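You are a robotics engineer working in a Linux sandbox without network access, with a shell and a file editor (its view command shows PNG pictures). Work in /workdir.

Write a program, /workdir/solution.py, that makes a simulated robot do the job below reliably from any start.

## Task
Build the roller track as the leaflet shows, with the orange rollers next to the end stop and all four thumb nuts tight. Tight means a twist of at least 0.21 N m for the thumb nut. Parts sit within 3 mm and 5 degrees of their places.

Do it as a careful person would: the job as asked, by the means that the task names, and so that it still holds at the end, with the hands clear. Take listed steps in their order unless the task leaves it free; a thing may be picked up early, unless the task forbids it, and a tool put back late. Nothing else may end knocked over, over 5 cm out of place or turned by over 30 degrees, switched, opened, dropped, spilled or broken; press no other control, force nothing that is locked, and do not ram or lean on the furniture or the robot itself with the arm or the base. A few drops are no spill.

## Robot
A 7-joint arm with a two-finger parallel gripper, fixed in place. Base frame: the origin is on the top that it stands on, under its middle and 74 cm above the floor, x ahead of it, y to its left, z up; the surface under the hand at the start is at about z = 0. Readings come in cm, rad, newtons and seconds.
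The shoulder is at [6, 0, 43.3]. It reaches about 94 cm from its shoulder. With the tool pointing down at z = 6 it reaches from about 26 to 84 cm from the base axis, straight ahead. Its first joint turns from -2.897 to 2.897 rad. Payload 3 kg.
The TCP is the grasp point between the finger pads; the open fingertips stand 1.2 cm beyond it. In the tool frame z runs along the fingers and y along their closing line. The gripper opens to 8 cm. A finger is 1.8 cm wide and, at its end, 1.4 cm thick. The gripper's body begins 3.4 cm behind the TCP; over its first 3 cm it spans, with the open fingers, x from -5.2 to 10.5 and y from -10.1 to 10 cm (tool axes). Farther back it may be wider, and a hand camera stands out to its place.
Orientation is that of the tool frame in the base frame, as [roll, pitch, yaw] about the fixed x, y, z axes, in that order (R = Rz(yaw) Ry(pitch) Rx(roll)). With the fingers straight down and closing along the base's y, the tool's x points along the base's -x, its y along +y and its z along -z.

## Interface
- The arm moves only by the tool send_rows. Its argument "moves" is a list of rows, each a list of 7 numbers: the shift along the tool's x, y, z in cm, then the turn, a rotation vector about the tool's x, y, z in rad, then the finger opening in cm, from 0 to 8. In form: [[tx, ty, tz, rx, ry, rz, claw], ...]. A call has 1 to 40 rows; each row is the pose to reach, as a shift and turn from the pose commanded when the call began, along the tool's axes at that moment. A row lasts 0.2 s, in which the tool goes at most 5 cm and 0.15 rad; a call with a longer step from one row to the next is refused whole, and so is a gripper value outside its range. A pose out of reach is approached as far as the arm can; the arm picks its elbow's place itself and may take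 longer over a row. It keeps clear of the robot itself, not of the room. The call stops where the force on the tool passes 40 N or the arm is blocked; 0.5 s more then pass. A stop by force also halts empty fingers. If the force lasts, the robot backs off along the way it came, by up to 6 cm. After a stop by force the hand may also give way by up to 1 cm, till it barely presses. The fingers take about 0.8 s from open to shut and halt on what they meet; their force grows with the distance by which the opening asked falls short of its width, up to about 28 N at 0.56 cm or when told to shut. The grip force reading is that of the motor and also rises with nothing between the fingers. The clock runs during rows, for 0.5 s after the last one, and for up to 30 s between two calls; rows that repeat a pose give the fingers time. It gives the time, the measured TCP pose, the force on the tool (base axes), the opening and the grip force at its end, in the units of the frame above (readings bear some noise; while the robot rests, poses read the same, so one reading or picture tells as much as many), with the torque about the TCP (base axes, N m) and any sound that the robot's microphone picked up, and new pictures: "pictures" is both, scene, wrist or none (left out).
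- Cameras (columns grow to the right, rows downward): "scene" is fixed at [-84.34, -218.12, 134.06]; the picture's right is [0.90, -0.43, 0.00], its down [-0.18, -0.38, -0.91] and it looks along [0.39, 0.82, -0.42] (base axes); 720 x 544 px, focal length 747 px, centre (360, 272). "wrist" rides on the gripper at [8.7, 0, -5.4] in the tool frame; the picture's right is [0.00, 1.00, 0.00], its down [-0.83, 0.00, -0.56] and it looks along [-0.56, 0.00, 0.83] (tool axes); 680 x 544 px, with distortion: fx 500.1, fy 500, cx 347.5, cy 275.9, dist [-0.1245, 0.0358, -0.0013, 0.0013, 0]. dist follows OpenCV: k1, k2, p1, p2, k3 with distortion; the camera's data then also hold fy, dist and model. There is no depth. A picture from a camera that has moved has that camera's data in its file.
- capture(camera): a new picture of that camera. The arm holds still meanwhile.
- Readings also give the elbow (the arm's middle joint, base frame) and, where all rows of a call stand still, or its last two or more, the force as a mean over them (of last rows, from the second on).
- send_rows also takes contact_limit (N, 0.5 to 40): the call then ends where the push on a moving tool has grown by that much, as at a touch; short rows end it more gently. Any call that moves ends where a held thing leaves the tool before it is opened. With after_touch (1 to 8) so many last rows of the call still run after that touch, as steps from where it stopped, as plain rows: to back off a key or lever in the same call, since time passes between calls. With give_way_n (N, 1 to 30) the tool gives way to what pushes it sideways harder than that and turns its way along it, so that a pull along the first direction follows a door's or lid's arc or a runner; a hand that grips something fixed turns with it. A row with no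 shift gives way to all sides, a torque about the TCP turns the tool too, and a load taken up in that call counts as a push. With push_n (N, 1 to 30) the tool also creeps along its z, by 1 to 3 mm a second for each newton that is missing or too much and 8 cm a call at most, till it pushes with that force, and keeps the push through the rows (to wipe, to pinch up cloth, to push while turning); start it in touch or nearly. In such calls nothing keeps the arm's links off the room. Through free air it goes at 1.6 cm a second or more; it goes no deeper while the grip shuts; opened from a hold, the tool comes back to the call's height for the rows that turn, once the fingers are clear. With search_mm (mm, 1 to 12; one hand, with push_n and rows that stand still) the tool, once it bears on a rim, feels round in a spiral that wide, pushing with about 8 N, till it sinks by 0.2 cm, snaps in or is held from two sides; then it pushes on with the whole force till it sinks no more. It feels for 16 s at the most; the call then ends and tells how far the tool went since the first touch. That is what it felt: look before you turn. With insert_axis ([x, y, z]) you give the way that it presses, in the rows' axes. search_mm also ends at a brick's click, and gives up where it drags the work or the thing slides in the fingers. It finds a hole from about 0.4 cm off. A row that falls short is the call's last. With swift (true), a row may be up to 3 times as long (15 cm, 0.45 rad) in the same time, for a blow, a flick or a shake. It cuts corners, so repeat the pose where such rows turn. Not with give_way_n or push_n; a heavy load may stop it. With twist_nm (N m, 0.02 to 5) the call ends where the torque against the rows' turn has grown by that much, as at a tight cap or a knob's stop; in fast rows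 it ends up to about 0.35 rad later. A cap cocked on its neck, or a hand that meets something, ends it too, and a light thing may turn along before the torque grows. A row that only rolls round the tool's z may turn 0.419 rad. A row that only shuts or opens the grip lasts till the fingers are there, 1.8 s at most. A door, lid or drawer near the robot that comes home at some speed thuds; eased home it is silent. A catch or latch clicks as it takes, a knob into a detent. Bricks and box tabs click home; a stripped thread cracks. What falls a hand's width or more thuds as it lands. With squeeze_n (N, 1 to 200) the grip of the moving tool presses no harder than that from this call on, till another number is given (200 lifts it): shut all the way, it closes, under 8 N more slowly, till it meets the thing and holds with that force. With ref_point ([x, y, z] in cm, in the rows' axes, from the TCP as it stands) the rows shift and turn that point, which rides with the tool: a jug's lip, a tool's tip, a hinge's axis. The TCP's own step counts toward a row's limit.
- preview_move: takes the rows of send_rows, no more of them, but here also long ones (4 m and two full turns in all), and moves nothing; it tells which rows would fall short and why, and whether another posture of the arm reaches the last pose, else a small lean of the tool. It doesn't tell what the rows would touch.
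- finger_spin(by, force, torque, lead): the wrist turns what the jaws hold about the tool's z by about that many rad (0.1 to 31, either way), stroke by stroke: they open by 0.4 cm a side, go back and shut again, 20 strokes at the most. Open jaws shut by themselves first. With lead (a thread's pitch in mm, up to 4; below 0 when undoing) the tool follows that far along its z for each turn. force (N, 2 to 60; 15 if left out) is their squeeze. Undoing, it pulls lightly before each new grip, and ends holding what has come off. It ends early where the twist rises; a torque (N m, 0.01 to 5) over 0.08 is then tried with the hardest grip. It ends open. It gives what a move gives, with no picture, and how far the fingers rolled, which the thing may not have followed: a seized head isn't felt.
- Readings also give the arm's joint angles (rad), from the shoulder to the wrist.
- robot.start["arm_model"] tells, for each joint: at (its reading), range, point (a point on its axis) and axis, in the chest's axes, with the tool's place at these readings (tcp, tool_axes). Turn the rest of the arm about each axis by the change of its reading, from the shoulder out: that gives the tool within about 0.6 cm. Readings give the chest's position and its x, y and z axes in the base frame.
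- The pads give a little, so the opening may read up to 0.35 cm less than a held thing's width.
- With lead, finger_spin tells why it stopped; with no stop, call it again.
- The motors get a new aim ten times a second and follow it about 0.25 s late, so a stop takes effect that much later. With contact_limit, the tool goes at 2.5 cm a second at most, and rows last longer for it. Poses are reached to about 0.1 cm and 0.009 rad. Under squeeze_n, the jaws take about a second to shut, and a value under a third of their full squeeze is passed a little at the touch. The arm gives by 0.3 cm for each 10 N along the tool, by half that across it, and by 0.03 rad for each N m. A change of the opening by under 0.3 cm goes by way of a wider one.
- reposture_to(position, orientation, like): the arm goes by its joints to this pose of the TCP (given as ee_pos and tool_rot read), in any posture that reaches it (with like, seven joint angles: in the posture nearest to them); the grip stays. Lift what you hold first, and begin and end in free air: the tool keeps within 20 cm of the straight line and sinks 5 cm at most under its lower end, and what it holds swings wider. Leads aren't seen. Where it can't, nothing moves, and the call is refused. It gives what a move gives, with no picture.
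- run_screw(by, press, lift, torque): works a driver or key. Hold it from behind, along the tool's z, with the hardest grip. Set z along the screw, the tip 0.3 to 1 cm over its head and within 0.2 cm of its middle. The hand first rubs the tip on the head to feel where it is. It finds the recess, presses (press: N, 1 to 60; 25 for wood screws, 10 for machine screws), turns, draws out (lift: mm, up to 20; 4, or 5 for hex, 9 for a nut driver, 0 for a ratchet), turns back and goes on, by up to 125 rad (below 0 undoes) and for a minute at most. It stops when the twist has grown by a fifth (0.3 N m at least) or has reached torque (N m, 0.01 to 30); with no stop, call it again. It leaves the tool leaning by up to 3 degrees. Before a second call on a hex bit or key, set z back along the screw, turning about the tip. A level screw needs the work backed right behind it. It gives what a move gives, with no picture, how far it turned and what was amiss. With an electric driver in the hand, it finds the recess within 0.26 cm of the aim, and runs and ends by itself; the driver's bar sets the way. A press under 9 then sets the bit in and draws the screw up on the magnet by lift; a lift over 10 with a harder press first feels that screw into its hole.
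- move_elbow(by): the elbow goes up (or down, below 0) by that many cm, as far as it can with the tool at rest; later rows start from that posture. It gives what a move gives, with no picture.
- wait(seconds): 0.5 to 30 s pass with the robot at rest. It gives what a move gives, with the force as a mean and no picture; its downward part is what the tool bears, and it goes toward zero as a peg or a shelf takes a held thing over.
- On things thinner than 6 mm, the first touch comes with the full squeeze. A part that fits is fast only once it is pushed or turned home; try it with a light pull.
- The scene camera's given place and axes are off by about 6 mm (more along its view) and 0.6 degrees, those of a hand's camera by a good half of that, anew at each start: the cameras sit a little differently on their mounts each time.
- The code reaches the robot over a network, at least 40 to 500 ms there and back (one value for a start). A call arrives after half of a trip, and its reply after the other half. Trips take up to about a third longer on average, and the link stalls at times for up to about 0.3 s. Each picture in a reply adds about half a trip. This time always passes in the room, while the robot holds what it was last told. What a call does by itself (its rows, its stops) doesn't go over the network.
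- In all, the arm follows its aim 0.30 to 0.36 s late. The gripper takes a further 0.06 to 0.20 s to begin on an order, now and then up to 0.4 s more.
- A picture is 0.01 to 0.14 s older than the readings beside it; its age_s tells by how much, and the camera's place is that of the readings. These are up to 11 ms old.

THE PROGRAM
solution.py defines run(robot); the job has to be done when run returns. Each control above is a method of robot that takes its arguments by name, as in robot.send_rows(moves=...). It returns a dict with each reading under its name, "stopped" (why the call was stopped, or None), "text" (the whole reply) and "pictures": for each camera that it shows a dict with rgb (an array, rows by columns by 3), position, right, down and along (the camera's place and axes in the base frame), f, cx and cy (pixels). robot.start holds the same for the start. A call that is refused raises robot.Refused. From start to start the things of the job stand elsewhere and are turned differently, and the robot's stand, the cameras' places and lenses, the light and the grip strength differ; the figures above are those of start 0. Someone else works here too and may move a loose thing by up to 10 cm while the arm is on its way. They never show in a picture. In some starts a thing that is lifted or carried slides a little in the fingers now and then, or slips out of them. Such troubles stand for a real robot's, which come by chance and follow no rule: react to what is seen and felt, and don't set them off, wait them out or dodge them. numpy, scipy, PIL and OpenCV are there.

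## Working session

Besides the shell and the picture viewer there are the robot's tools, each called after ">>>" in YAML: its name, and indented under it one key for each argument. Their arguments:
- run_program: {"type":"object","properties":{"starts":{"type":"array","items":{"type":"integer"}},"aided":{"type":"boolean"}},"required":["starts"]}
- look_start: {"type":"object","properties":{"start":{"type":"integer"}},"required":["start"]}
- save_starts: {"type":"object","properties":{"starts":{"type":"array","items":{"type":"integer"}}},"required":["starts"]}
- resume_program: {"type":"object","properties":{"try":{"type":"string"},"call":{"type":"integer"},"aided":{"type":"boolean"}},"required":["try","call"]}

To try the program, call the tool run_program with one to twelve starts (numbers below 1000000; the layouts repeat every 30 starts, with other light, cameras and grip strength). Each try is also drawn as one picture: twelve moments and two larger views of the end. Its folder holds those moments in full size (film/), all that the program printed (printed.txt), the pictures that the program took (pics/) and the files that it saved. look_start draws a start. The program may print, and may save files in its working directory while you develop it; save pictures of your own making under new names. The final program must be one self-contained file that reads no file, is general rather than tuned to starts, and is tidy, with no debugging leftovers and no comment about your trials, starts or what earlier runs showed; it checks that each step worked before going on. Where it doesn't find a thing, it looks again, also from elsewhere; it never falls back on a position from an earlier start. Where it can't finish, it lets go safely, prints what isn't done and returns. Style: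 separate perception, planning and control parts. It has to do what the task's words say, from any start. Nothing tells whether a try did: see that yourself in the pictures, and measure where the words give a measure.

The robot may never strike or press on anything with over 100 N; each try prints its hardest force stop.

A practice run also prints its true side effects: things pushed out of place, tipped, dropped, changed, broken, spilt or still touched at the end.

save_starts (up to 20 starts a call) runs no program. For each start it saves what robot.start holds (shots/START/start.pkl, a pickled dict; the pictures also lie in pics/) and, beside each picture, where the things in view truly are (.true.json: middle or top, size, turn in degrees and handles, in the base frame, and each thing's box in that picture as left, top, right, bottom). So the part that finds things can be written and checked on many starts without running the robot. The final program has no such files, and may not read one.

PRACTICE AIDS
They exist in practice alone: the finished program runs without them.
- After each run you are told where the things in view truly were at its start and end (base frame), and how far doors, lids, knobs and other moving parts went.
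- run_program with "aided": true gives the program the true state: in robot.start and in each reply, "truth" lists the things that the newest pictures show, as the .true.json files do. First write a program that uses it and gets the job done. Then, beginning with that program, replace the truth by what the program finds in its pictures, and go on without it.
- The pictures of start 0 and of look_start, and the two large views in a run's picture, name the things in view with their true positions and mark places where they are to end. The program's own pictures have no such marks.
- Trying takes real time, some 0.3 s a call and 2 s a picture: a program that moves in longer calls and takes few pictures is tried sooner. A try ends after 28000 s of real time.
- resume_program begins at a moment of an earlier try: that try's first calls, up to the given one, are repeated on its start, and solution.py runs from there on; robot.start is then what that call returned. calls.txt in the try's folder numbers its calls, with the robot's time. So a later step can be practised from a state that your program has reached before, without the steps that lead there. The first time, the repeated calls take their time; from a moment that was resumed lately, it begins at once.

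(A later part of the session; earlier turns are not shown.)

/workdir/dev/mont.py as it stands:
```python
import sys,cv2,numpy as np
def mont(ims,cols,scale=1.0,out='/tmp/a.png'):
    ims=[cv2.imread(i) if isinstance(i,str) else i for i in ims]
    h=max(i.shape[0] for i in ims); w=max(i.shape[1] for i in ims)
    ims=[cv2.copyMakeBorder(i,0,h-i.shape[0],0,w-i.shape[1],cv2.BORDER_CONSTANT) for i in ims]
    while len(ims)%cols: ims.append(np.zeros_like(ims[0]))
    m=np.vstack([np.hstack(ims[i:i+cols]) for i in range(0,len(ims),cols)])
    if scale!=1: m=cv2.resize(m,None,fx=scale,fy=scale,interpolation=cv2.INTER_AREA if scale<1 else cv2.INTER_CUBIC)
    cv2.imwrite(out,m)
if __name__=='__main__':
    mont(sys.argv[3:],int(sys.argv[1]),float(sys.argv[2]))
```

```bash
cd /workdir; cat dev/wrap.py dev/replay.py dev/tr.sh dev/ed.py dev/plantest.py dev/heldset.py; cat /tmp/t1.py; ls runs
```

```text
# ---- development wrapper (not part of the final program) ----
import pickle, traceback, time as _time
_LOG = []; _run = run; _OUT = open('trace.txt', 'w'); _J = {}
def _say(*a):
    arm = _J['job'].arm
    _OUT.write('[%4.0f c%d] ' % (arm.state['t'], _J['calls']) + ' '.join(str(x) for x in a) + '\n'); _OUT.flush()
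def _r(v, n=2): return np.round(np.asarray(v, float), n).tolist()
def _ser(t): return None if t is None else (t.kind.name, t.pose.copy(), t.support)
def _snap(tag, **kw):
    j = _J['job']; b = j.bench; c = b.calibration
    _LOG.append(dict(tag=tag, t=j.arm.state['t'], call=_J['calls'], pics=_J['pics'], cal=(c.base.copy(), c.camera.copy(), c.tool_offset.copy(), c.cast.copy()),
                     loose=[_ser(t) for t in b.loose], built={s.name: _ser(t) for s, t in b.built.items()}, leaflet=_ser(b.leaflet), fixtures=list(b.fixtures), ends=b.ends,
                     joints=j.arm.joints, aim=j.arm.aim, pose=j.arm.pose, held=j.hands.held, **kw))
class _Spy:
    def __init__(s, robot): s._r = robot; s.start = robot.start; s.Refused = robot.Refused
    def __getattr__(s, name):
        f = getattr(s._r, name)
        def g(**kw):
            _J['calls'] += 1
            o = f(**kw)
            if name == 'capture':
                _J['pics'] += 1; _J['truth'] = o.get('truth')
                arm = _J['job'].arm
                _LOG.append(dict(tag='pic', n=_J['pics'], call=_J['calls'], reading=pose_of(arm.state), gap=arm.gap, truth=o.get('truth'), meta={k: v for k, v in o['pictures'][kw['camera']].items() if k != 'rgb'}))
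            else:
                _LOG.append(dict(tag='call', name=name, call=_J['calls'], kw={k: (v[-1:] + [len(v)] if k == 'moves' else v) for k, v in kw.items()}, o={k: v for k, v in o.items() if k not in ('pictures', 'truth')}))
                if o['stopped'] and not any(k in kw for k in ('contact_limit', 'twist_nm', 'push_n')): _say('  STOP', name, o['stopped'])
                if 'thud' in o['text'] or 'crack' in o['text']: _say('  SOUND', o['text'][-200:])
            return o
        return g
def _true(kind, place):
    T = _J.get('truth')
    if not T: return ''
    key = {'steel roller': 'steel', 'orange roller': 'brake', 'end stop': 'stop', 'guide bar': 'bar', 'thumb nut': 'nut', 'leaflet': 'leaflet'}[kind.name]
    c = [apply(_J['job'].arm.base, t['centre']) for t in T if key in t['name']]
    if not c: return ' (no truth)'
    return ' err %s' % _r(place - min(c, key=lambda p: np.linalg.norm(p - place)))
def _wrap(cls, name, before=None, after=None):
    f = getattr(cls, name)
    def g(self, *a, **k):
        if before: before(self, *a, **k)
        try: r = f(self, *a, **k)
        except Trouble as e:
            if not getattr(e, 'said', 0): e.said = 1; _say('  !!', name, type(e).__name__, e); _snap('trouble', what=str(e))
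            raise
        if after: after(self, r, *a, **k)
        return r
    setattr(cls, name, g)
_D = lambda t: '%s %s y%.2f s%.2f' % (t.kind.name[:7], _r(t.place), heading(t.pose), t.support)
_wrap(Scout, 'survey', after=lambda s, r: (_snap('survey'), _say('survey', [_D(t) for t in s.bench.loose], 'ends', _r(s.bench.ends), 'cam', _r(step_between(np.eye(4), s.bench.calibration.camera), 3))))
_wrap(Scout, 'find_leaflet', after=lambda s, r: _say('leaflet', _D(s.bench.leaflet)))
_wrap(Scout, 'search', before=lambda s, k, *a: s.bench.missing(k) and (_snap('search', kind=k.name), _say('search', k.name, a)))
_wrap(Bench, 'add', after=lambda s, r, t: _say('  add', _D(t)))
_wrap(Job, '_advance', before=lambda s, seat: (_snap('advance', seat=seat.name), _say('ADVANCE', seat.name)))
_wrap(Hands, 'take', before=lambda s, t: _say(' take', _D(t.thing), 'grip', _r(step_between(t.thing.pose @ turn(x=np.pi), t.grip.pose)), t.grip.opening, '->', t.seat.name))
_wrap(Hands, 'drag', before=lambda s, d: _say(' drag', _D(d.thing), _r(d.touch[:3, 3]), _r(d.end[:3, 3] - d.touch[:3, 3])))
_wrap(Arm, 'grip', after=lambda s, r, k: (k is not NUT or s.pose[2, 3] < 7 or not r) and _say('  grip', r, s.gap, s.state['finger_force'], _r(s.pose[:3, 3])))
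_wrap(Arm, 'creep', after=lambda s, r, g, *a: _say('  creep', r, 'left', _r(g[:3, 3] - s.pose[:3, 3]), 'F', s.state['force'], 'T', s.state['torque']))
_wrap(Arm, 'rub', after=lambda s, r, *a: _say('  rub', r, _r(s.pose[:3, 3]), 'F', s.state['force']))
_wrap(Arm, 'feel_for_hole', after=lambda s, r: _say('  hole', r, _r((s.pose @ _J['job'].hands.held)[:3, 3]), 'F', s.state['force'], s.state['stopped']))
_wrap(Arm, 'roll', after=lambda s, r, a, *b, **k: a > 0 and _say('  roll %.2f' % a, r, 'z %.2f' % s.pose[2, 3], 'tw %.2f' % s.twist, 'F', s.state['force'], 'q7 %.2f' % s.joints[6]))
_wrap(Arm, 'swing', after=lambda s, r, g, q: np.abs(q - s.joints).max() > .4 and _say('  swing off by', _r(q - s.joints)))
_wrap(Arm, 'move', after=lambda s, r, g: distance(s.pose, g) > .4 and _say('  move off by', _r(step_between(g, s.pose))))
for _n in ('insert', 'carry', 'start_nut', 'tighten_nut', 'push_leaflet', 'go'): _wrap(Hands, _n)
_wrap(Hands, 'let_go', before=lambda s, k, *a: _say('  let go at', _r((s.arm.pose @ s.held)[:3, 3])))
_refit, _find_held = refit, find_held
def _look_again(self, thing, *a, _f=Scout.look_again):
    before = thing.pose; _snap('again', thing=_ser(thing)); r = _f(self, thing, *a)
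    _say('  again', r, 'p%d' % _J['pics'], 'd', _r(step_between(before, thing.pose)[[0, 1, 2, 4, 5]], 2), 's%.2f' % _J.get('sup', 0), _true(thing.kind, thing.place)); return r
Scout.look_again = _look_again
def _best_fit(*a, _f=best_fit, **k):
    r = _f(*a, **k); _J['sup'] = r.support; return r
best_fit = _best_fit
def _held(self, kind, held, _f=Scout.look_at_held):
    _snap('held', kind=kind.name, before=held); r = _f(self, kind, held)
    _say('  held', 'p%d' % _J['pics'], 'd', _r(step_between(held, r), 3), 's%.2f' % _J.get('sup', 0), _true(kind, (self.arm.pose @ r)[:3, 3])); return r
Scout.look_at_held = _held
_init = Job.__init__
def _job_init(self, robot): _J['job'] = self; _init(self, robot)
Job.__init__ = _job_init
def run(robot):
    _J.update(calls=0, pics=0); t0 = _time.time()
    try: _run(_Spy(robot))
    except BaseException: _OUT.write(traceback.format_exc()); print(traceback.format_exc()[-400:])
    finally:
        j = _J['job']; _snap('end'); _OUT.flush()
        print('built %d, t %.0f, real %.0f, cpu %.0f' % (len(j.bench.built), j.arm.state['t'], _time.time() - t0, _time.process_time()))
        pickle.dump(dict(log=_LOG, start={k: v for k, v in robot.start.items() if k not in ('pictures',)}), open('log.pkl', 'wb'))
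import sys; sys.path.insert(0,'/workdir/dev')
from data import *
KINDS={k.name:k for k in (STEEL_ROLLER,ORANGE_ROLLER,STOP,BAR,NUT,LEAFLET)}
def thing(s): return None if s is None else Thing(KINDS[s[0]],s[1],s[2])
class Run:
    def __init__(s,name):
        s.dir=glob.glob('/workdir/runs/*'+name)[-1] if not name.startswith('/') else name
        s.dir=sorted(glob.glob('/workdir/runs/*'+name))[-1] if not name.startswith('/') else name
        D=pickle.load(open(s.dir+'/log.pkl','rb')); s.log=D['log']; s.start=D['start']
        s.pics={l['n']:l for l in s.log if l['tag']=='pic'}; s.snaps=[l for l in s.log if 'cal' in l]
        s.files=sorted(f for f in glob.glob(s.dir+'/pics/*wrist.png') if not os.path.basename(f).startswith('000'))
        s.cal=Calibration(*s.snaps[-1]['cal']); s.base=s.cal.base@shift(*s.cal.tool_offset)
    def view(s,n):
        l=s.pics[n]; pic=dict(l['meta']); pic['rgb']=cv2.imread(s.files[n-1])[:,:,::-1]
        return View(pic,l['reading'],l['gap'],s.cal)
    def snap(s,n): return [x for x in s.snaps if x['pics']<n][-1]
    def bench(s,sn):
        b=Bench(s.cal,True,sn['ends'],thing(sn['leaflet']),list(sn['fixtures']),[thing(t) for t in sn['loose']]); b.seats=seats_in_order(-1)
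        b.built={x:thing(sn['built'][x.name]) for x in b.seats if x.name in sn['built']}; return b
    def planner(s,sn):
        K=Kinematics(s.start); K.base=s.base; return Planner(K,s.bench(sn),sn['joints'],sn['aim'])
    def truth(s,n,key=''):
        return [(t['name'],apply(s.base,t['centre']).round(2),t['yaw']) for t in s.pics[n]['truth'] or [] if key in t['name']]
    def calls(s,a,b):
        for l in s.log:
            if l['tag']=='call' and a<=l['call']<=b:
                o=l['o']; print(l['call'],l['name'],{k:(np.round(v[0],2).tolist(),v[1]) if k=='moves' else v for k,v in l['kw'].items() if k not in('like','position','orientation')},apply(s.base,o['ee_pos']).round(2),'F',o['force'],'T',o['torque'],'gap',o['finger_gap'],o['stopped'])
    def show(s,n,things=None,**k):
        v=s.view(n); sn=s.snap(n)
        if things is None:
            things=[thing(sn['thing'])] if sn['tag']=='again' and sn['pics']==n-1 else [Thing(KINDS[sn['kind']],v.tool@sn['before'])] if sn['tag']=='held' and sn['pics']==n-1 else []
        return draw(v,things,**k)
#!/bin/sh
# tr.sh RUN FROM_PATTERN [N]
f=$(ls -d /workdir/runs/*$1 | tail -1)/trace.txt
sed -n "/$2/,\$p" $f | sed 's/-0\.0\b/0/g; s/\b0\.0\b/0/g; s/, /,/g; s/  */ /g' | cut -c1-${4:-170} | head -${3:-60}
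def sub(f,a,b,n=1):
    import glob
    f=glob.glob('/workdir/src/'+f+'*')[0] if not f.startswith(('dev','/')) else f
    s=open(f).read(); assert a in s,(f,a); open(f,'w').write(s.replace(a,b,n))
import sys; sys.path.insert(0,'/workdir/dev')
from data import *
L=pickle.load(open('/workdir/dev/layouts.pkl','rb'))
st=pickle.load(open('/workdir/shots/0/start.pkl','rb'))
def world(k):
    B,yaw,yf,T=L[k]; cal=Calibration(base=B); K=Kinematics(st); K.base=B
    b=Bench(cal,True,(-60,60))
    for y,kd in zip([27.65,31.9,36.45,40.7,45.25,-28.75,-33.25,-37.55,-41.95],'sssossoss'):
        b.loose.append(Thing(STEEL_ROLLER if kd=='s' else ORANGE_ROLLER,level(0.5,y,2.35))); b.fixtures+=placed(level(.5,y,0),CRADLE)
    b.loose.append(Thing(STOP,level(-14.5,-34.05,4.35,np.pi/2))); b.fixtures+=placed(level(-14.5,-34.05,0,np.pi/2),HOLDER)
    b.leaflet=Thing(LEAFLET,level(10.0,0,0))
    for t in T:
        if 'bar' in t['name']: b.loose.append(Thing(BAR,level(*t['p'][:2],.85,t['a'])))
        if 'nut' in t['name']: b.loose.append(Thing(NUT,level(*t['p'][:2],.75)))
    return K,b
def play(k,verbose=False):
    K,b=world(k); pose=pointing_down(0,0,25,np.pi); q=K.postures(pose,K.rest)[0]; out=[]; T0=time.time()
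    S=dict(q=q,pose=pose)
    P=lambda:Planner(K,b,S['q'],S['pose'])
    def mv(r,tag):
        if r is None: out.append('!'+tag); return False
        if any(l.posture is not None for l in r.legs): out.append('~'+tag)
        S['q'],S['pose']=r.joints,r.legs[-1].pose; return True
    def line(corners):
        q=K.follow(S['q'],along(S['pose'],corners,2.5))
        if q is None: out.append('!line')
        else: S['q']=q[-1]
        S['pose']=corners[-1]
    def do(t):
        mv(P().route(t.hover,hand(t.grip.opening),[t.grip.pose,*t.lift]),'a'); line([t.grip.pose,*t.lift]); b.loose.remove(t.thing)
        held=in_hand(t.grip.pose,t.thing.pose); mv(P().carry(t.seat,t.goal,held,S['q'],S['pose']),'C')
        tool=t.goal@inverse(held); line([tool,raised(tool,3)])
        if t.seat.built_in: b.built[t.seat]=Thing(t.seat.kind,t.seat.pose)
        else: b.loose.append(Thing(t.seat.kind,t.seat.pose))
        lean=np.arccos(-t.grip.pose[2,2])
        out.append(t.seat.kind.name[0]+('' if t.seat.built_in else 'P')+('(%.2f)'%lean if lean>.01 else ''))
    for n in [n for n in b.of_kind(NUT) if abs(n.place[0])<8 and abs(n.place[1])<25]:
        t=P().transfer([n],P().parking(n))
        if t: do(t)
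        else: out.append('!park')
    for seat in seats_in_order(-1):
        if seat.kind is BAR and seat.pose[0,3]>0:
            pp=P().leaflet_push(); mv(P().route(pp[0],hand(8),[pp[1]]),'L'); b.leaflet.pose=level(14,0,0)
        for a in range(4):
            things=b.of_kind(seat.kind)
            if not things: break
            t=P().transfer(things,[seat])
            if t: do(t); break
            if seat.kind is NUT:
                t=next((t for t in (P().transfer([n],P().parking(n)) for n in things) if t),None)
                if t: do(t); continue
            d=P().drag(things,[seat]) if seat.kind in(BAR,NUT) else None
            if not d: out.append('FAIL '+seat.name+str([x.place.round(1) for x in things])); b.loose.remove(things[0]); break
            mv(P().route(d.hover,hand(0),[d.touch,d.end]),'d'); line([d.touch,d.end,d.end@shift(z=-4)])
            s=d.end[:3,3]-d.touch[:3,3]; out.append('D(%.0f,%.0f|s%.0f p%.1f)'%(s[0],s[1],(inverse(d.thing.pose)@d.touch)[0,3],np.arccos(-d.touch[2,2]))); d.thing.pose=shift(*s)@d.thing.pose
    print(k,' '.join(out),'%.0fs'%(time.time()-T0),flush=True)
if __name__=='__main__':
    for k in map(int,sys.argv[1:]): play(k)
import sys; sys.path.insert(0,'/workdir/dev')
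from replay import *
KEY={'end stop':'stop','guide bar':'bar','steel roller':'steel','orange roller':'brake','thumb nut':'nut'}
def cases(pats,tag='held'):
    out=[]
    for d in sorted(sum((glob.glob('/workdir/runs/'+p) for p in pats),[])):
        r=Run(d)
        for sn in r.snaps:
            if sn['tag']!=tag: continue
            n=sn['pics']+1
            if n not in r.pics or not r.pics[n]['truth']: continue
            v=r.view(n); kind=KINDS[sn['kind'] if tag=='held' else sn['thing'][0]]
            ts=[t for t in r.pics[n]['truth'] if KEY[kind.name] in t['name']]
            if not ts: continue
            prior=v.tool@sn['before'] if tag=='held' else sn['thing'][1]
            t=min(ts,key=lambda t:np.linalg.norm(apply(r.base,t['centre'])-prior[:3,3]))
            p=apply(r.base,t['centre'])+[0,0,.12]
            out.append(dict(name=os.path.basename(d)[:3]+'_'+d.split('start')[1]+'p%d'%n,v=v,kind=kind,prior=prior,p=p,tilt=t.get('tilt'),r=r,sn=sn))
    return out
def recue(kind,m):
    o=kind.outline.copy()
    for a,b in m.items(): o[o[:,15]==CUES.index(a),15]=CUES.index(b)
    return Kind(kind.name,o,kind.solids,kind.width,kind.height,kind.symmetry)
import sys; sys.path.insert(0,'/workdir/dev')
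from heldset import *
import sol
C=cases(['017*','018*']); rng=np.random.default_rng(0)
_f=sol.fit; cnt=[0,0]
def f2(*a,**k):
    r=_f(*a,**k); cnt[0]+=1
    if a[4]==5: cnt[1]=max(cnt[1],r.support)
    return r
sol.fit=f2
for kind in (STOP,BAR,NUT,ORANGE_ROLLER,STEEL_ROLLER):
  for pert in (0,1):
    E=[];bad=[];t0=time.time();S=[]
    for c in [c for c in C if c['kind'] is kind][::(2 if pert and kind is STEEL_ROLLER else 1)]:
        v=c['v']; P=c['prior'].copy(); P[:3,3]=c['p']; held=inverse(v.tool)@P
        if c['name']=='018_20p27': held=c['sn']['before']
        if kind in (STOP,BAR,*ROLLERS): # level prior from the first look
            pass
        if pert: held=shift(rng.uniform(-.4,.4)*(kind is not NUT),0,-rng.uniform(0,min(kind.height/2,2.6)))@turn(y=rng.uniform(-.1,.1)*(kind is not NUT))@held
        cnt[:]=0,0; h=find_held(kind,held,v)
        if h is None: bad.append(c['name']+':None%.2f'%cnt[1]); continue
        f=v.tool@h; d=f[:3,3]-c['p']; e=[d@v.tool[:3,0],d[2],np.degrees(abs(np.arcsin(f[2,0])))-(c['tilt'] if kind in(STOP,BAR) else 0)]
        if abs(e[0])>.2 or abs(e[1])>.3 or abs(e[2])>2: bad.append(c['name']+str(np.round(e,2))+'%.2f'%cnt[1])
        else: E.append(e); S.append(cnt[1])
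    E=np.array(E); print(kind.name,pert,len(E),'mean',E.mean(0),'sd',E.std(0),'max',np.abs(E).max(0),'sup %.2f %.2f'%(np.mean(S),min(S)),'%.1fs'%((time.time()-t0)/len(E)),bad)
_b=sol.best_fit
def b2(*a):
    r=_b(*a); cnt[1]=r.support; return r
sol.best_fit=b2; sol.fit=_f
H=cases(['017*','018*'],'again')
for kind in (STOP,BAR,NUT,ORANGE_ROLLER,STEEL_ROLLER):
    E=[];S=[];bad=[]
    for c in [c for c in H if c['kind'] is kind]:
        b=c['r'].bench(c['sn']); t=Thing(kind,c['prior']); b.loose=[x for x in b.loose if not x.meets(t)]; b.built={k:x for k,x in b.built.items() if not x.meets(t)}
        f=refit(t,[c['v']],b.blockers())
        if f is None or np.linalg.norm(f.place-c['p'])>.25: bad.append(c['name']+' %.2f'%cnt[1]+(str((f.place-c['p']).round(2)) if f else '')); continue
        d=f.place-c['p']; E.append([d@c['v'].tool[:3,0],d@c['v'].tool[:3,1],d[2]]); S.append(cnt[1])
    E=np.array(E); print('hover',kind.name,len(E),'mean',E.mean(0),'sd',E.std(0),'max',np.abs(E).max(0),'sup %.2f %.2f'%(np.mean(S),min(S)),bad)
003_start3
004_start3
005_start3
006_start13
007_start3
008_start3
009_start3
010_start3
011_start33
011_start63
011_start93
012_start63
013_start123
013_start153
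013_start33
013_start93
014_start1
014_start12
014_start4
015_start13
015_start16
015_start17
015_start18
015_start19
015_start20
015_start23
015_start27
015_start3
015_start9
016_start30
016_start60
017_start13
017_start4
018_start1
018_start12
018_start13
018_start20
018_start4
018_start9
019_start20
020_start20
```

```bash
cd /workdir; ls runs/018_start4 runs/018_start4/film; cat dev/data.py; OMP_NUM_THREADS=1 python /tmp/t1.py 2>&1 | tail -20
```

```text
runs/018_start4:
calls.txt
film
film.png
log.pkl
pics
printed.txt
solution.py
trace.txt

runs/018_start4/film:
00_0s.png
01_27s.png
02_57s.png
03_106s.png
04_136s.png
05_171s.png
06_201s.png
07_254s.png
08_316s.png
09_391s.png
10_485s.png
11_594s.png
import sys,pickle,glob,os,time
import numpy as np
np.set_printoptions(precision=2,suppress=True,linewidth=170)
src=''.join(open(f).read() for f in sorted(glob.glob('/workdir/src/*.py')))
open('/tmp/sol.py','w').write(src); sys.path.insert(0,'/tmp'); sys.path.insert(0,'/workdir/dev')
from sol import *
from mont import mont
RUNS=sorted(glob.glob('/workdir/runs/01[45]_start*'),key=lambda r:int(r.split('start')[1]))
def pose_of(o):
    P=shift(*o['ee_pos']); P[:3,:3]=Rotation.from_euler('xyz',o['tool_rot']).as_matrix(); return P
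def load(run):
    D=pickle.load(open(run+'/log.pkl','rb')); cal=Calibration()
    V={l['name']:View(l['pic'],pose_of(l['o']),8.0,cal) for l in D['log']}
    T={}
    for l in D['log']:
        for t in l['truth']: T[(t['name'],tuple(np.round(np.array(t['centre'])/2)))]=t
    U=[]
    for t in T.values():
        if not any(u['name']==t['name'] and np.linalg.norm(np.array(u['centre'])-t['centre'])<0.5 for u in U): U.append(t)
    return V,cal,D['F'],U,D['start']
def draw(view,things,reach=3,blockers=(),crop=None,scale=1,gain=1.4):
    im=np.clip(view.rgb[:,:,::-1]*gain,0,255).astype(np.uint8); im=cv2.resize(im,None,fx=scale,fy=scale,interpolation=cv2.INTER_CUBIC)
    for t in things:
        P,n,px,f=view.edges(t.kind.outline,t.pose,reach,blockers)
        if not len(P): continue
        P=P[:,:3]
        uv=view.project(apply(t.pose,P)); e=np.abs(((px-uv)*n).sum(1))
        for u,ok,ee in zip(uv,f,e): cv2.circle(im,tuple(np.round((u+.5)*scale-.5).astype(int)),1,(0,255,0) if ok and ee<1.8 else (0,0,255),-1)
    if crop: x,y,w,h=[int(c*scale) for c in crop]; im=im[y:y+h,x:x+w]
    return im
def setup(run):
    V,cal,F,U,st=load(run)
    cal.base=inverse(spot_frame([V['first']]))
    hi=[V[k] for k in('mid','right','left','leaf')]
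    cal.base=inverse(fit(FRAME,np.eye(4),hi,(1,1,0,0,0,.03),14).pose)@cal.base
    allv=hi+[v for k,v in V.items() if k.startswith('cal')]
    sup=calibrate(allv)
    B=cal.base@shift(*cal.tool_offset)
    for t in U: t['p']=apply(B,t['centre']); t['a']=np.radians(t['yaw'])+heading(B)
    return V,cal,U,st,allv
def compare(things,U,name):
    out=[]
    for t in things:
        c=[u for u in U if name in u['name']]; u=min(c,key=lambda u:np.linalg.norm(u['p']-t.place)); d=t.place-u['p']
        out.append('%.2f:'%t.support+('(%.2f %.2f %.2f)'%tuple(d) if np.linalg.norm(d)<1.2 else 'X(%.0f %.0f %.0f)'%tuple(t.place)))
    return '%s[%d] '%(name,len([u for u in U if name in u['name']]))+' '.join(out)

def wire(view,im,solids,col=(255,0,255)):
    for sd in solids:
        c=corners(sd)
        for i in range(8):
            for k in (1,2,4):
                if not i&k:
                    p=view.project(np.linspace(c[i],c[i|k],20)); p=p[(np.abs(p)<1500).all(1)]
                    if len(p)>1: cv2.polylines(im,[np.round(p).astype(np.int32)],False,col,1)
    return im
end stop 0 14 mean [-0.03  0.1   0.09] sd [0.03 0.08 0.39] max [0.09 0.24 0.81] sup 0.99 0.89 0.1s ['018_1p55[-0.28  0.06 -1.49]0.89', '018_1p56:None0.00']
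end stop 1 14 mean [-0.03  0.13 -0.02] sd [0.04 0.09 0.49] max [0.11 0.28 1.26] sup 0.99 0.88 0.1s ['018_1p55[-0.29  0.46 -1.43]0.84', '018_1p56:None0.00']
guide bar 0 6 mean [ 0.01  0.07 -0.13] sd [0.02 0.04 0.45] max [0.02 0.12 0.93] sup 0.94 0.90 0.0s []
guide bar 1 6 mean [ 0.    0.06 -0.16] sd [0.02 0.07 0.48] max [0.02 0.16 0.95] sup 0.94 0.90 0.1s []
thumb nut 0 12 mean [-0.01  0.08  0.17] sd [0.01 0.04 0.15] max [0.04 0.14 0.46] sup 0.90 0.77 0.0s []
thumb nut 1 12 mean [0.01 0.08 0.17] sd [0.02 0.05 0.15] max [0.04 0.15 0.46] sup 0.89 0.76 0.0s []
orange roller 0 24 mean [-0.02  0.03  0.35] sd [0.04 0.04 0.21] max [0.09 0.11 0.75] sup 0.93 0.88 0.1s []
orange roller 1 24 mean [-0.02  0.03  0.34] sd [0.04 0.04 0.21] max [0.09 0.11 0.74] sup 0.93 0.88 0.1s []
steel roller 0 92 mean [-0.02  0.01  0.34] sd [0.03 0.06 0.25] max [0.11 0.15 1.07] sup 0.92 0.79 0.1s ['018_13p41[0.06 0.08 6.12]0.84', '018_20p27:None0.00']
steel roller 1 46 mean [-0.02  0.01  0.28] sd [0.03 0.07 0.18] max [0.1  0.2  0.73] sup 0.92 0.82 0.1s ['018_13p41[0.06 0.08 6.12]0.84']
hover end stop 10 mean [ 0.04 -0.    0.01] sd [0.05 0.03 0.04] max [0.09 0.05 0.1 ] sup 0.98 0.92 []
hover guide bar 5 mean [-0.02  0.03  0.01] sd [0.03 0.02 0.05] max [0.06 0.06 0.09] sup 1.00 1.00 []
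hover thumb nut 10 mean [-0.01  0.02  0.04] sd [0.04 0.05 0.04] max [0.08 0.13 0.1 ] sup 0.99 0.96 ['017_13p45 0.33', '017_4p21 0.29']
hover orange roller 24 mean [-0.01  0.01  0.01] sd [0.04 0.03 0.04] max [0.07 0.08 0.09] sup 0.93 0.90 []
hover steel roller 103 mean [-0.   -0.    0.01] sd [0.03 0.04 0.04] max [0.06 0.16 0.11] sup 0.88 0.53 ['018_13p42 0.37[ 0.61 -0.03  0.54]']
```

View /workdir/start0/pics/000_scene.png

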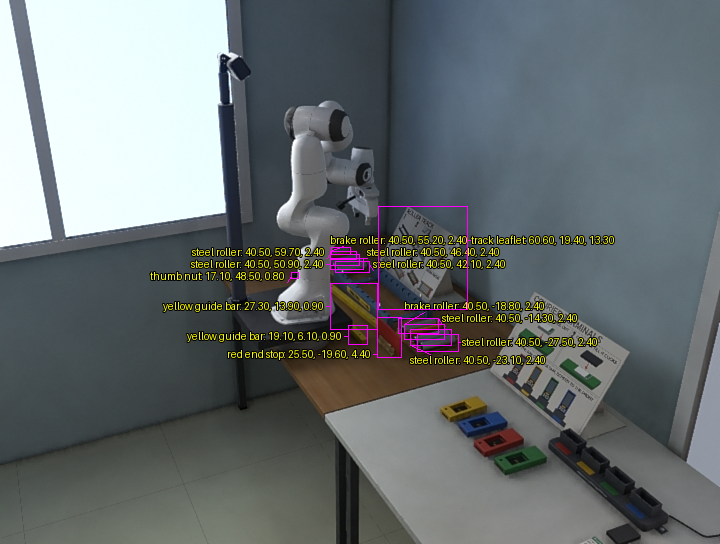

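View /workdir/runs/018_start4/film.png

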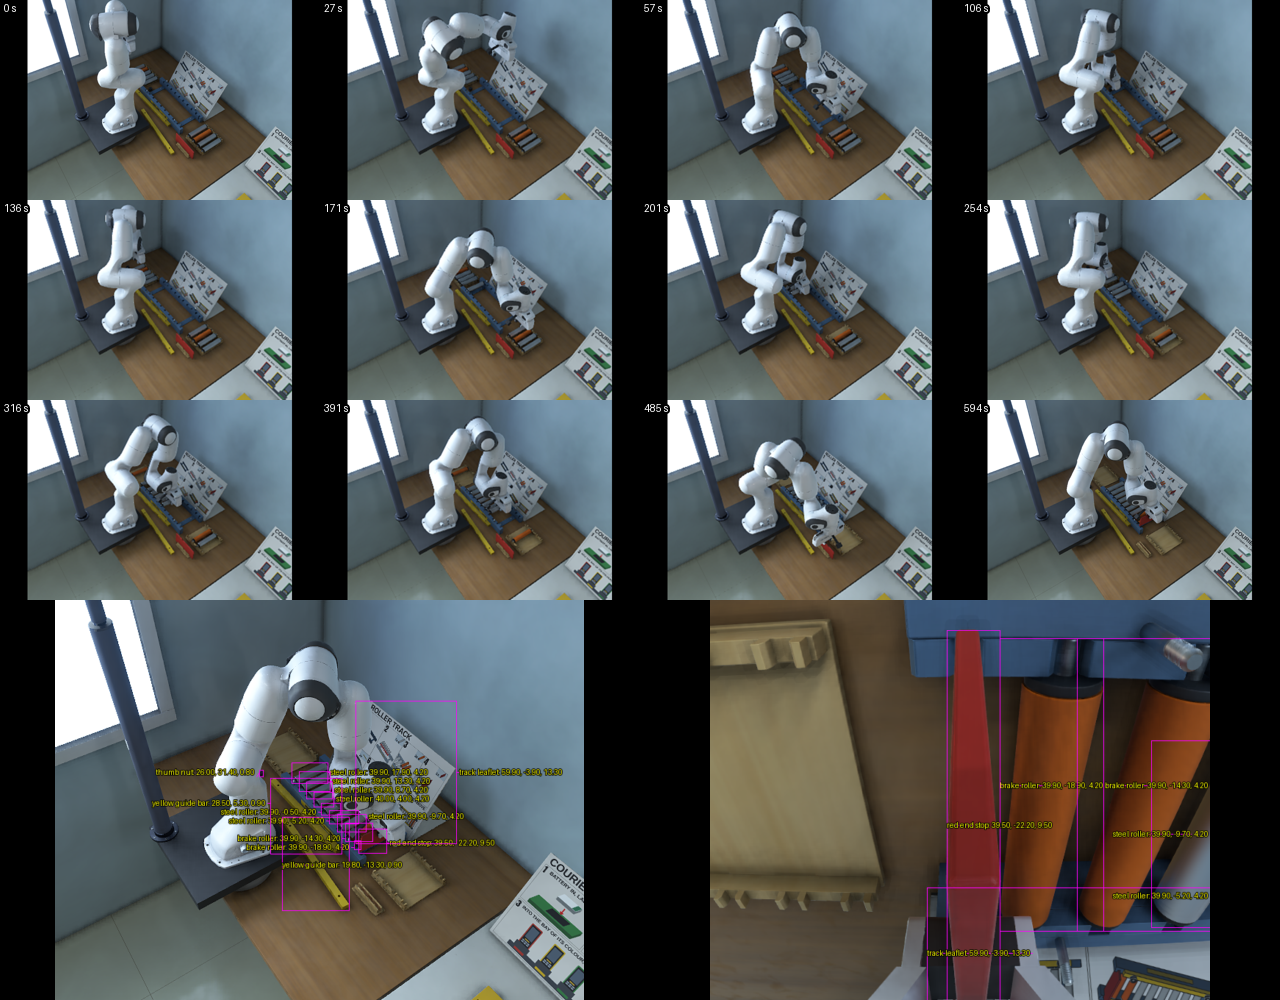

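```bash
cd /workdir; for s in 4 13 12 20 1 9; do echo == $s; grep -n '!!\|STOP\|SOUND' runs/018_start$s/trace.txt | cut -c1-220; done; dev/tr.sh 018_start4 'ADVANCE end stop' 70
```

```text
== 4
146:[ 594 c355]   !! insert Trouble the end stop does not go onto its seat
== 13
164:[ 674 c404]   !! insert Trouble the guide bar does not go onto its seat
== 12
135:[ 533 c334]   !! swing Trouble the robot refused a move: it found no way there; nothing moved
== 20
47:[ 209 c103]   STOP send_rows stopped in row 1: the held thing left the tool; the commanded pose is now the measured one
48:[ 210 c103]   !! move Slipped the steel roller slipped out of the fingers
154:[ 653 c353]   !! move Trouble the arm fell short of a pose
== 1
119:[ 528 c300]   !! creep Slipped the end stop slipped out of the fingers
123:[ 540 c308]   !! _advance Trouble the hand cannot get at a end stop
== 9
96:[ 385 c227]   STOP send_rows stopped in row 3: the held thing left the tool; the commanded pose is now the measured one
97:[ 386 c227]   !! move Slipped the steel roller slipped out of the fingers
147:[ 592 c351]   !! drag Lost the guide bar is not where it was
155:[ 628 c372]   !! move Slipped the guide bar slipped out of the fingers
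156:[ 628 c373]   STOP send_rows stopped in row 2: the held thing left the tool; the commanded pose is now the measured one
157:[ 629 c373]   !! move Trouble the arm was stopped on its way: stopped in row 2: the held thing left the tool; the commanded pose is now the measured one
[ 479 c299] ADVANCE end stop in its slot
[ 479 c299] take end sto [-14.5,-34.09,4.36] y-1.57 s0.93 grip [1.5,0,-2.0,0,0,0] 2.6 -> end stop in its slot
[ 484 c302] again True p58 d [-0.11,0,-0.12,0,0.01] s1.00 err [0,0.02,0.03]
[ 493 c308] creep False left [0.06,-0.01,-0.04] F [-0.3,-0.5,-0.6] T [-0.01,0.01,-0.06]
[ 495 c309] grip True 0.56 21.9 [-14.51,-35.47,6.28]
[ 499 c313] held p59 d [-0.181,-0.013,-0.027,0,-0.002,-0.001] s0.99 err [-0.01,0.24,0.04]
[ 504 c316] held p60 d [0.03,0.007,0.019,0,-0.003,0] s0.99 err [0.21,0.01,0.09]
[ 512 c322] creep True left [0.03,0,-3.1] F [-0.1,-0.5,-0.4] T [0.02,0.02,0.03]
[ 517 c323] rub False [-1.65,-21.71,10.52] F [0,0.6,3.6]
[ 526 c324] rub False [-1.67,-21.75,10.39] F [0.7,-0.9,3.0]
[ 527 c326] held p61 d [0.011,-0.007,0.074,0,-0.018,0] s0.99 err [0.3,0,0.21]
[ 535 c332] creep True left [0.04,-0.05,-3.02] F [-0.5,-0.1,-1.0] T [-0.02,-0.01,0.02]
[ 540 c333] rub False [-1.67,-21.74,10.28] F [-0.2,0.4,3.0]
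[ 548 c334] rub False [-1.65,-21.71,10.17] F [0.7,-0.5,2.7]
[ 549 c336] held p62 d [0.045,0.009,0.086,0,-0.024,0.001] s0.98 err [0.28,0.01,0.28]
[ 557 c342] creep True left [-0.04,-0.03,-2.96] F [1.1,0.1,-1.4] T [-0.01,0.04,0.01]
[ 562 c343] rub False [-1.65,-21.71,10.07] F [0.8,1.4,3.9]
[ 571 c344] rub False [-1.64,-21.68,10.0] F [0.5,-1.3,2.3]
[ 572 c346] held p63 d [0.063,0.016,0.103,0,-0.034,0] s0.98 err [0.28,0.01,0.51]
[ 580 c352] creep True left [-0.02,0.04,-3.02] F [0.2,0,-0.4] T [-0.01,0.05,0]
[ 585 c353] rub False [-1.66,-21.76,10.03] F [0.7,0.2,3.2]
[ 593 c354] rub False [-1.68,-21.8,9.93] F [0.5,-1.6,2.7]
[ 594 c355] !! insert Trouble the end stop does not go onto its seat
```

```bash
cd /workdir; dev/tr.sh 018_start13 'ADVANCE end stop' 50; echo; dev/tr.sh 018_start20 'ADVANCE end stop' 40; echo; dev/tr.sh 018_start9 'ADVANCE guide' 30;  echo; dev/tr.sh 018_start1 'ADVANCE end stop' 30
```

```text
[ 492 c313] ADVANCE end stop in its slot
[ 492 c313] take end sto [-14.45,-34.03,4.4] y-1.57 s0.96 grip [1.5,0,-2.0,0,0,0] 2.6 -> end stop in its slot
[ 498 c316] again True p59 d [-0.07,-0.04,-0.17,0,0] s0.96 err [-0.02,0.07,0.06]
[ 507 c322] creep False left [0.02,0.03,0.03] F [0.3,-0.3,-0.2] T [0,-0.02,-0.05]
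[ 508 c323] grip True 0.6 34.2 [-14.5,-35.48,6.2]
[ 512 c327] held p60 d [-0.049,-0.034,-0.052,0,-0.001,-0.002] s1.00 err [-0.06,0.17,0.06]
[ 516 c329] held p61 d [0.005,-0.004,-0.026,0,-0.006,0] s0.99 err [0.16,0.07,0.01]
[ 527 c335] creep True left [-0.05,0.02,-0.14] F [3.3,0.7,2.4] T [-0.02,0.16,-0.03]
[ 527 c335] let go at [0.04,-21.72,5.59]
[ 530 c338] again False p62 d [0,0,0,0,0] s0.00 err [0.07,0.03,0.18]
[ 540 c341] creep False left [-0.14,0.12,-0.03] F [-1.0,0.5,1.9] T [-0.07,0,-0.02]
[ 541 c342] move off by [-0.16,-0.05,0.37,0,0,0]
[ 544 c344] leaflet leaflet [13.98,2.56,0] y-0.00 s1.00
[ 544 c344] ADVANCE guide bar on the far rail
[ 544 c344] take guide b [-22.38,4.22,0.86] y1.52 s0.99 grip [11.5,0,-0.7,0,0,0] 4.2 -> guide bar on the far rail
[ 558 c349] again True p64 d [-0.04,-0.03,-0.02,0,0] s1.00 err [0.02,0.01,0.18]
[ 565 c355] creep False left [0.07,0.07,0.14] F [0.1,-0.2,0.1] T [-0.01,0.05,0]
[ 567 c356] grip True 2.18 34.6 [-21.78,15.65,1.43]
[ 570 c360] held p65 d [-0.042,-0.004,-0.001,0,-0.003,-0.002] s1.00 err [0.07,-0.06,0.16]
[ 577 c365] held p66 d [-0.004,0.002,-0.027,0,0.002,0] s1.00 err [-0.03,-0.02,0.21]
[ 586 c371] creep True left [-0.01,-0.03,-1.98] F [0.2,1.3,-1.4] T [0.17,-0.03,0.02]
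[ 591 c372] rub False [8.73,11.47,7.99] F [-1.4,0.6,1.8]
[ 599 c373] rub False [8.74,11.48,7.9] F [-1.2,-1.6,0.1]
[ 600 c375] held p67 d [0.021,-0.002,0.002,0,0.012,0] s1.00 err [-0.02,-0.04,-0.33]
[ 610 c381] creep True left [0.01,-0.03,-1.05] F [0.6,-0.3,-0.3] T [0.11,-0.02,0.05]
[ 615 c382] rub False [8.63,11.54,7.36] F [0,-1.3,3.1]
[ 623 c383] rub False [8.62,11.54,7.34] F [-1.1,-2.5,3.3]
[ 624 c385] held p68 d [0.041,0.005,-0.018,0,0.012,0.001] s1.00 err [0.03,0.01,-1.02]
[ 634 c391] creep True left [-0.04,-0.02,-1.03] F [-0.8,0.2,-1.1] T [0.16,0.01,0]
[ 639 c392] rub False [8.67,11.46,7.44] F [0.7,1.4,2.9]
[ 648 c393] rub False [8.62,11.47,7.39] F [-2.5,1.3,3.5]
[ 649 c395] held p69 d [-0.051,-0.004,0.007,0,0.006,-0.001] s1.00 err [0,0,-1.08]
[ 659 c401] creep True left [0.02,-0.01,-0.97] F [1.7,1.1,-1.3] T [0.05,-0.03,-0.06]
[ 664 c402] rub False [8.63,11.51,7.41] F [2.0,0.1,2.5]
[ 672 c403] rub False [8.62,11.5,7.31] F [2.2,1.1,3.9]
[ 674 c404] !! insert Trouble the guide bar does not go onto its seat

[ 563 c312] ADVANCE end stop in its slot
[ 563 c312] take end sto [-14.49,-34.07,4.36] y-1.57 s0.93 grip [1.5,0,-2.0,0,0,0] 2.6 -> end stop in its slot
[ 569 c315] again True p63 d [-0.13,0.01,-0.15,0,0] s1.00 err [0.04,0.1,-0.02]
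[ 579 c321] creep False left [-0.08,-0.13,-0.05] F [-1.1,0.1,-0.1] T [-0.03,-0.01,0.01]
[ 581 c322] grip True 0.55 42.2 [-14.42,-35.3,6.25]
[ 585 c326] held p64 d [-0.058,0.005,-0.01,0,-0.001,0] s0.99 err [0.03,0.18,0.06]
[ 593 c330] held p65 d [0.013,-0.024,0.013,0,-0.005,-0.002] s1.00 err [0.15,0.03,0.09]
[ 602 c336] creep True left [0.06,0.05,-3.23] F [-0.8,-0.4,1.2] T [0,0.15,-0.03]
[ 608 c337] rub False [-1.4,-21.77,9.02] F [0.7,1.0,-0.4]
[ 616 c338] rub False [-1.39,-21.73,7.68] F [2.2,-0.6,3.6]
[ 616 c338] let go at [0.02,-21.71,5.65]
[ 620 c341] again False p66 d [0,0,0,0,0] s0.00 err [0.11,0.04,0.12]
[ 629 c344] creep False left [0,-0.14,-0.16] F [-0.3,-0.1,0.8] T [-0.05,0.05,-0.01]
[ 634 c347] leaflet leaflet [13.81,-5.73,0] y-0.01 s1.00
[ 634 c347] ADVANCE guide bar on the far rail
[ 634 c347] drag guide b [-19.72,1.07,0.78] y-1.51 s0.99 [-19.47,-2.92,2.88] [0,-6.0,0]
[ 650 c350] move off by [0.48,0.1,-0.08,0,0,0]
[ 651 c351] move off by [0.49,0.1,-0.08,0,0,0]
[ 651 c352] again True p68 d [0.14,-0.06,-0.03,0,0] s1.00 err [-0.06,-0.14,0.02]
[ 653 c353] !! move Trouble the arm fell short of a pose

[ 572 c343] ADVANCE guide bar on the far rail
[ 572 c343] drag guide b [-21.37,2.63,0.78] y1.42 s0.99 [-19.38,16.49,3.18] [0,-9.0,0]
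[ 581 c346] again True p67 d [-0.02,-0.09,0.03,0,0] s1.00 err [0.03,0.03,0.05]
[ 586 c349] creep True left [-0.54,-0.03,-0.48] F [0,-0.4,-0.6] T [-0.03,-0.01,-0.01]
[ 590 c350] rub False [-19.22,7.73,3.17] F [1.2,4.7,15.5]
[ 592 c351] !! drag Lost the guide bar is not where it was
[ 592 c351] search guide bar (array([-21.27592517, -6.39994531, 0.81452152]),)
[ 601 c358] add guide b [-21.42,-6.38,0.84] y1.42 s1.00
[ 601 c358] ADVANCE guide bar on the far rail
[ 601 c358] take guide b [-21.42,-6.38,0.84] y1.42 s1.00 grip [-11.5,0,-0.7,0,0,-3.14] 4.2 -> guide bar on the far rail
[ 614 c362] again True p71 d [0,0.03,0.03,0,0] s1.00 err [-0.04,0.05,0.11]
[ 622 c368] creep False left [-0.08,0.03,-0.05] F [-0.6,-0.5,-0.2] T [-0.02,0.03,0.02]
[ 624 c369] grip True 2.19 29.3 [-23.13,-17.77,1.62]
[ 628 c372] !! move Slipped the guide bar slipped out of the fingers
[ 628 c373] STOP send_rows stopped in row 2: the held thing left the tool; the commanded pose is now the measured one
[ 629 c373] !! move Trouble the arm was stopped on its way: stopped in row 2: the held thing left the tool; the commanded pose is now the measured one

[ 488 c276] ADVANCE end stop in its slot
[ 488 c276] take end sto [-14.49,-34.04,4.39] y-1.57 s0.93 grip [-1.5,0,-2.0,0,0,-3.14] 2.6 -> end stop in its slot
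[ 495 c279] again True p54 d [0.14,-0.04,-0.31,0,0] s0.99 err [-0.03,-0.14,-0.19]
[ 505 c285] creep False left [0.13,-0.05,-0.02] F [0.5,-0.2,-0.3] T [0,-0.01,0]
[ 507 c286] grip True 0.55 37.8 [-14.6,-32.58,6.09]
[ 511 c290] held p55 d [-0.356,-0.014,-0.908,0,0.003,0.001] s0.62 err [-0.06,-0.4,1.72]
[ 518 c294] held p56 d [1.308,0.077,-0.043,0,0,-0.006] s0.61 err [1.69,1.13,1.7]
[ 528 c300] !! creep Slipped the end stop slipped out of the fingers
[ 529 c301] search end stop (array([ -0.09343553,-21.67511935, 7.37386678]),)
[ 540 c308] add end sto [-2.12,-23.71,2.97] y0.24 s0.80
[ 540 c308] ADVANCE end stop in its slot
[ 540 c308] !! _advance Trouble the hand cannot get at a end stop
```

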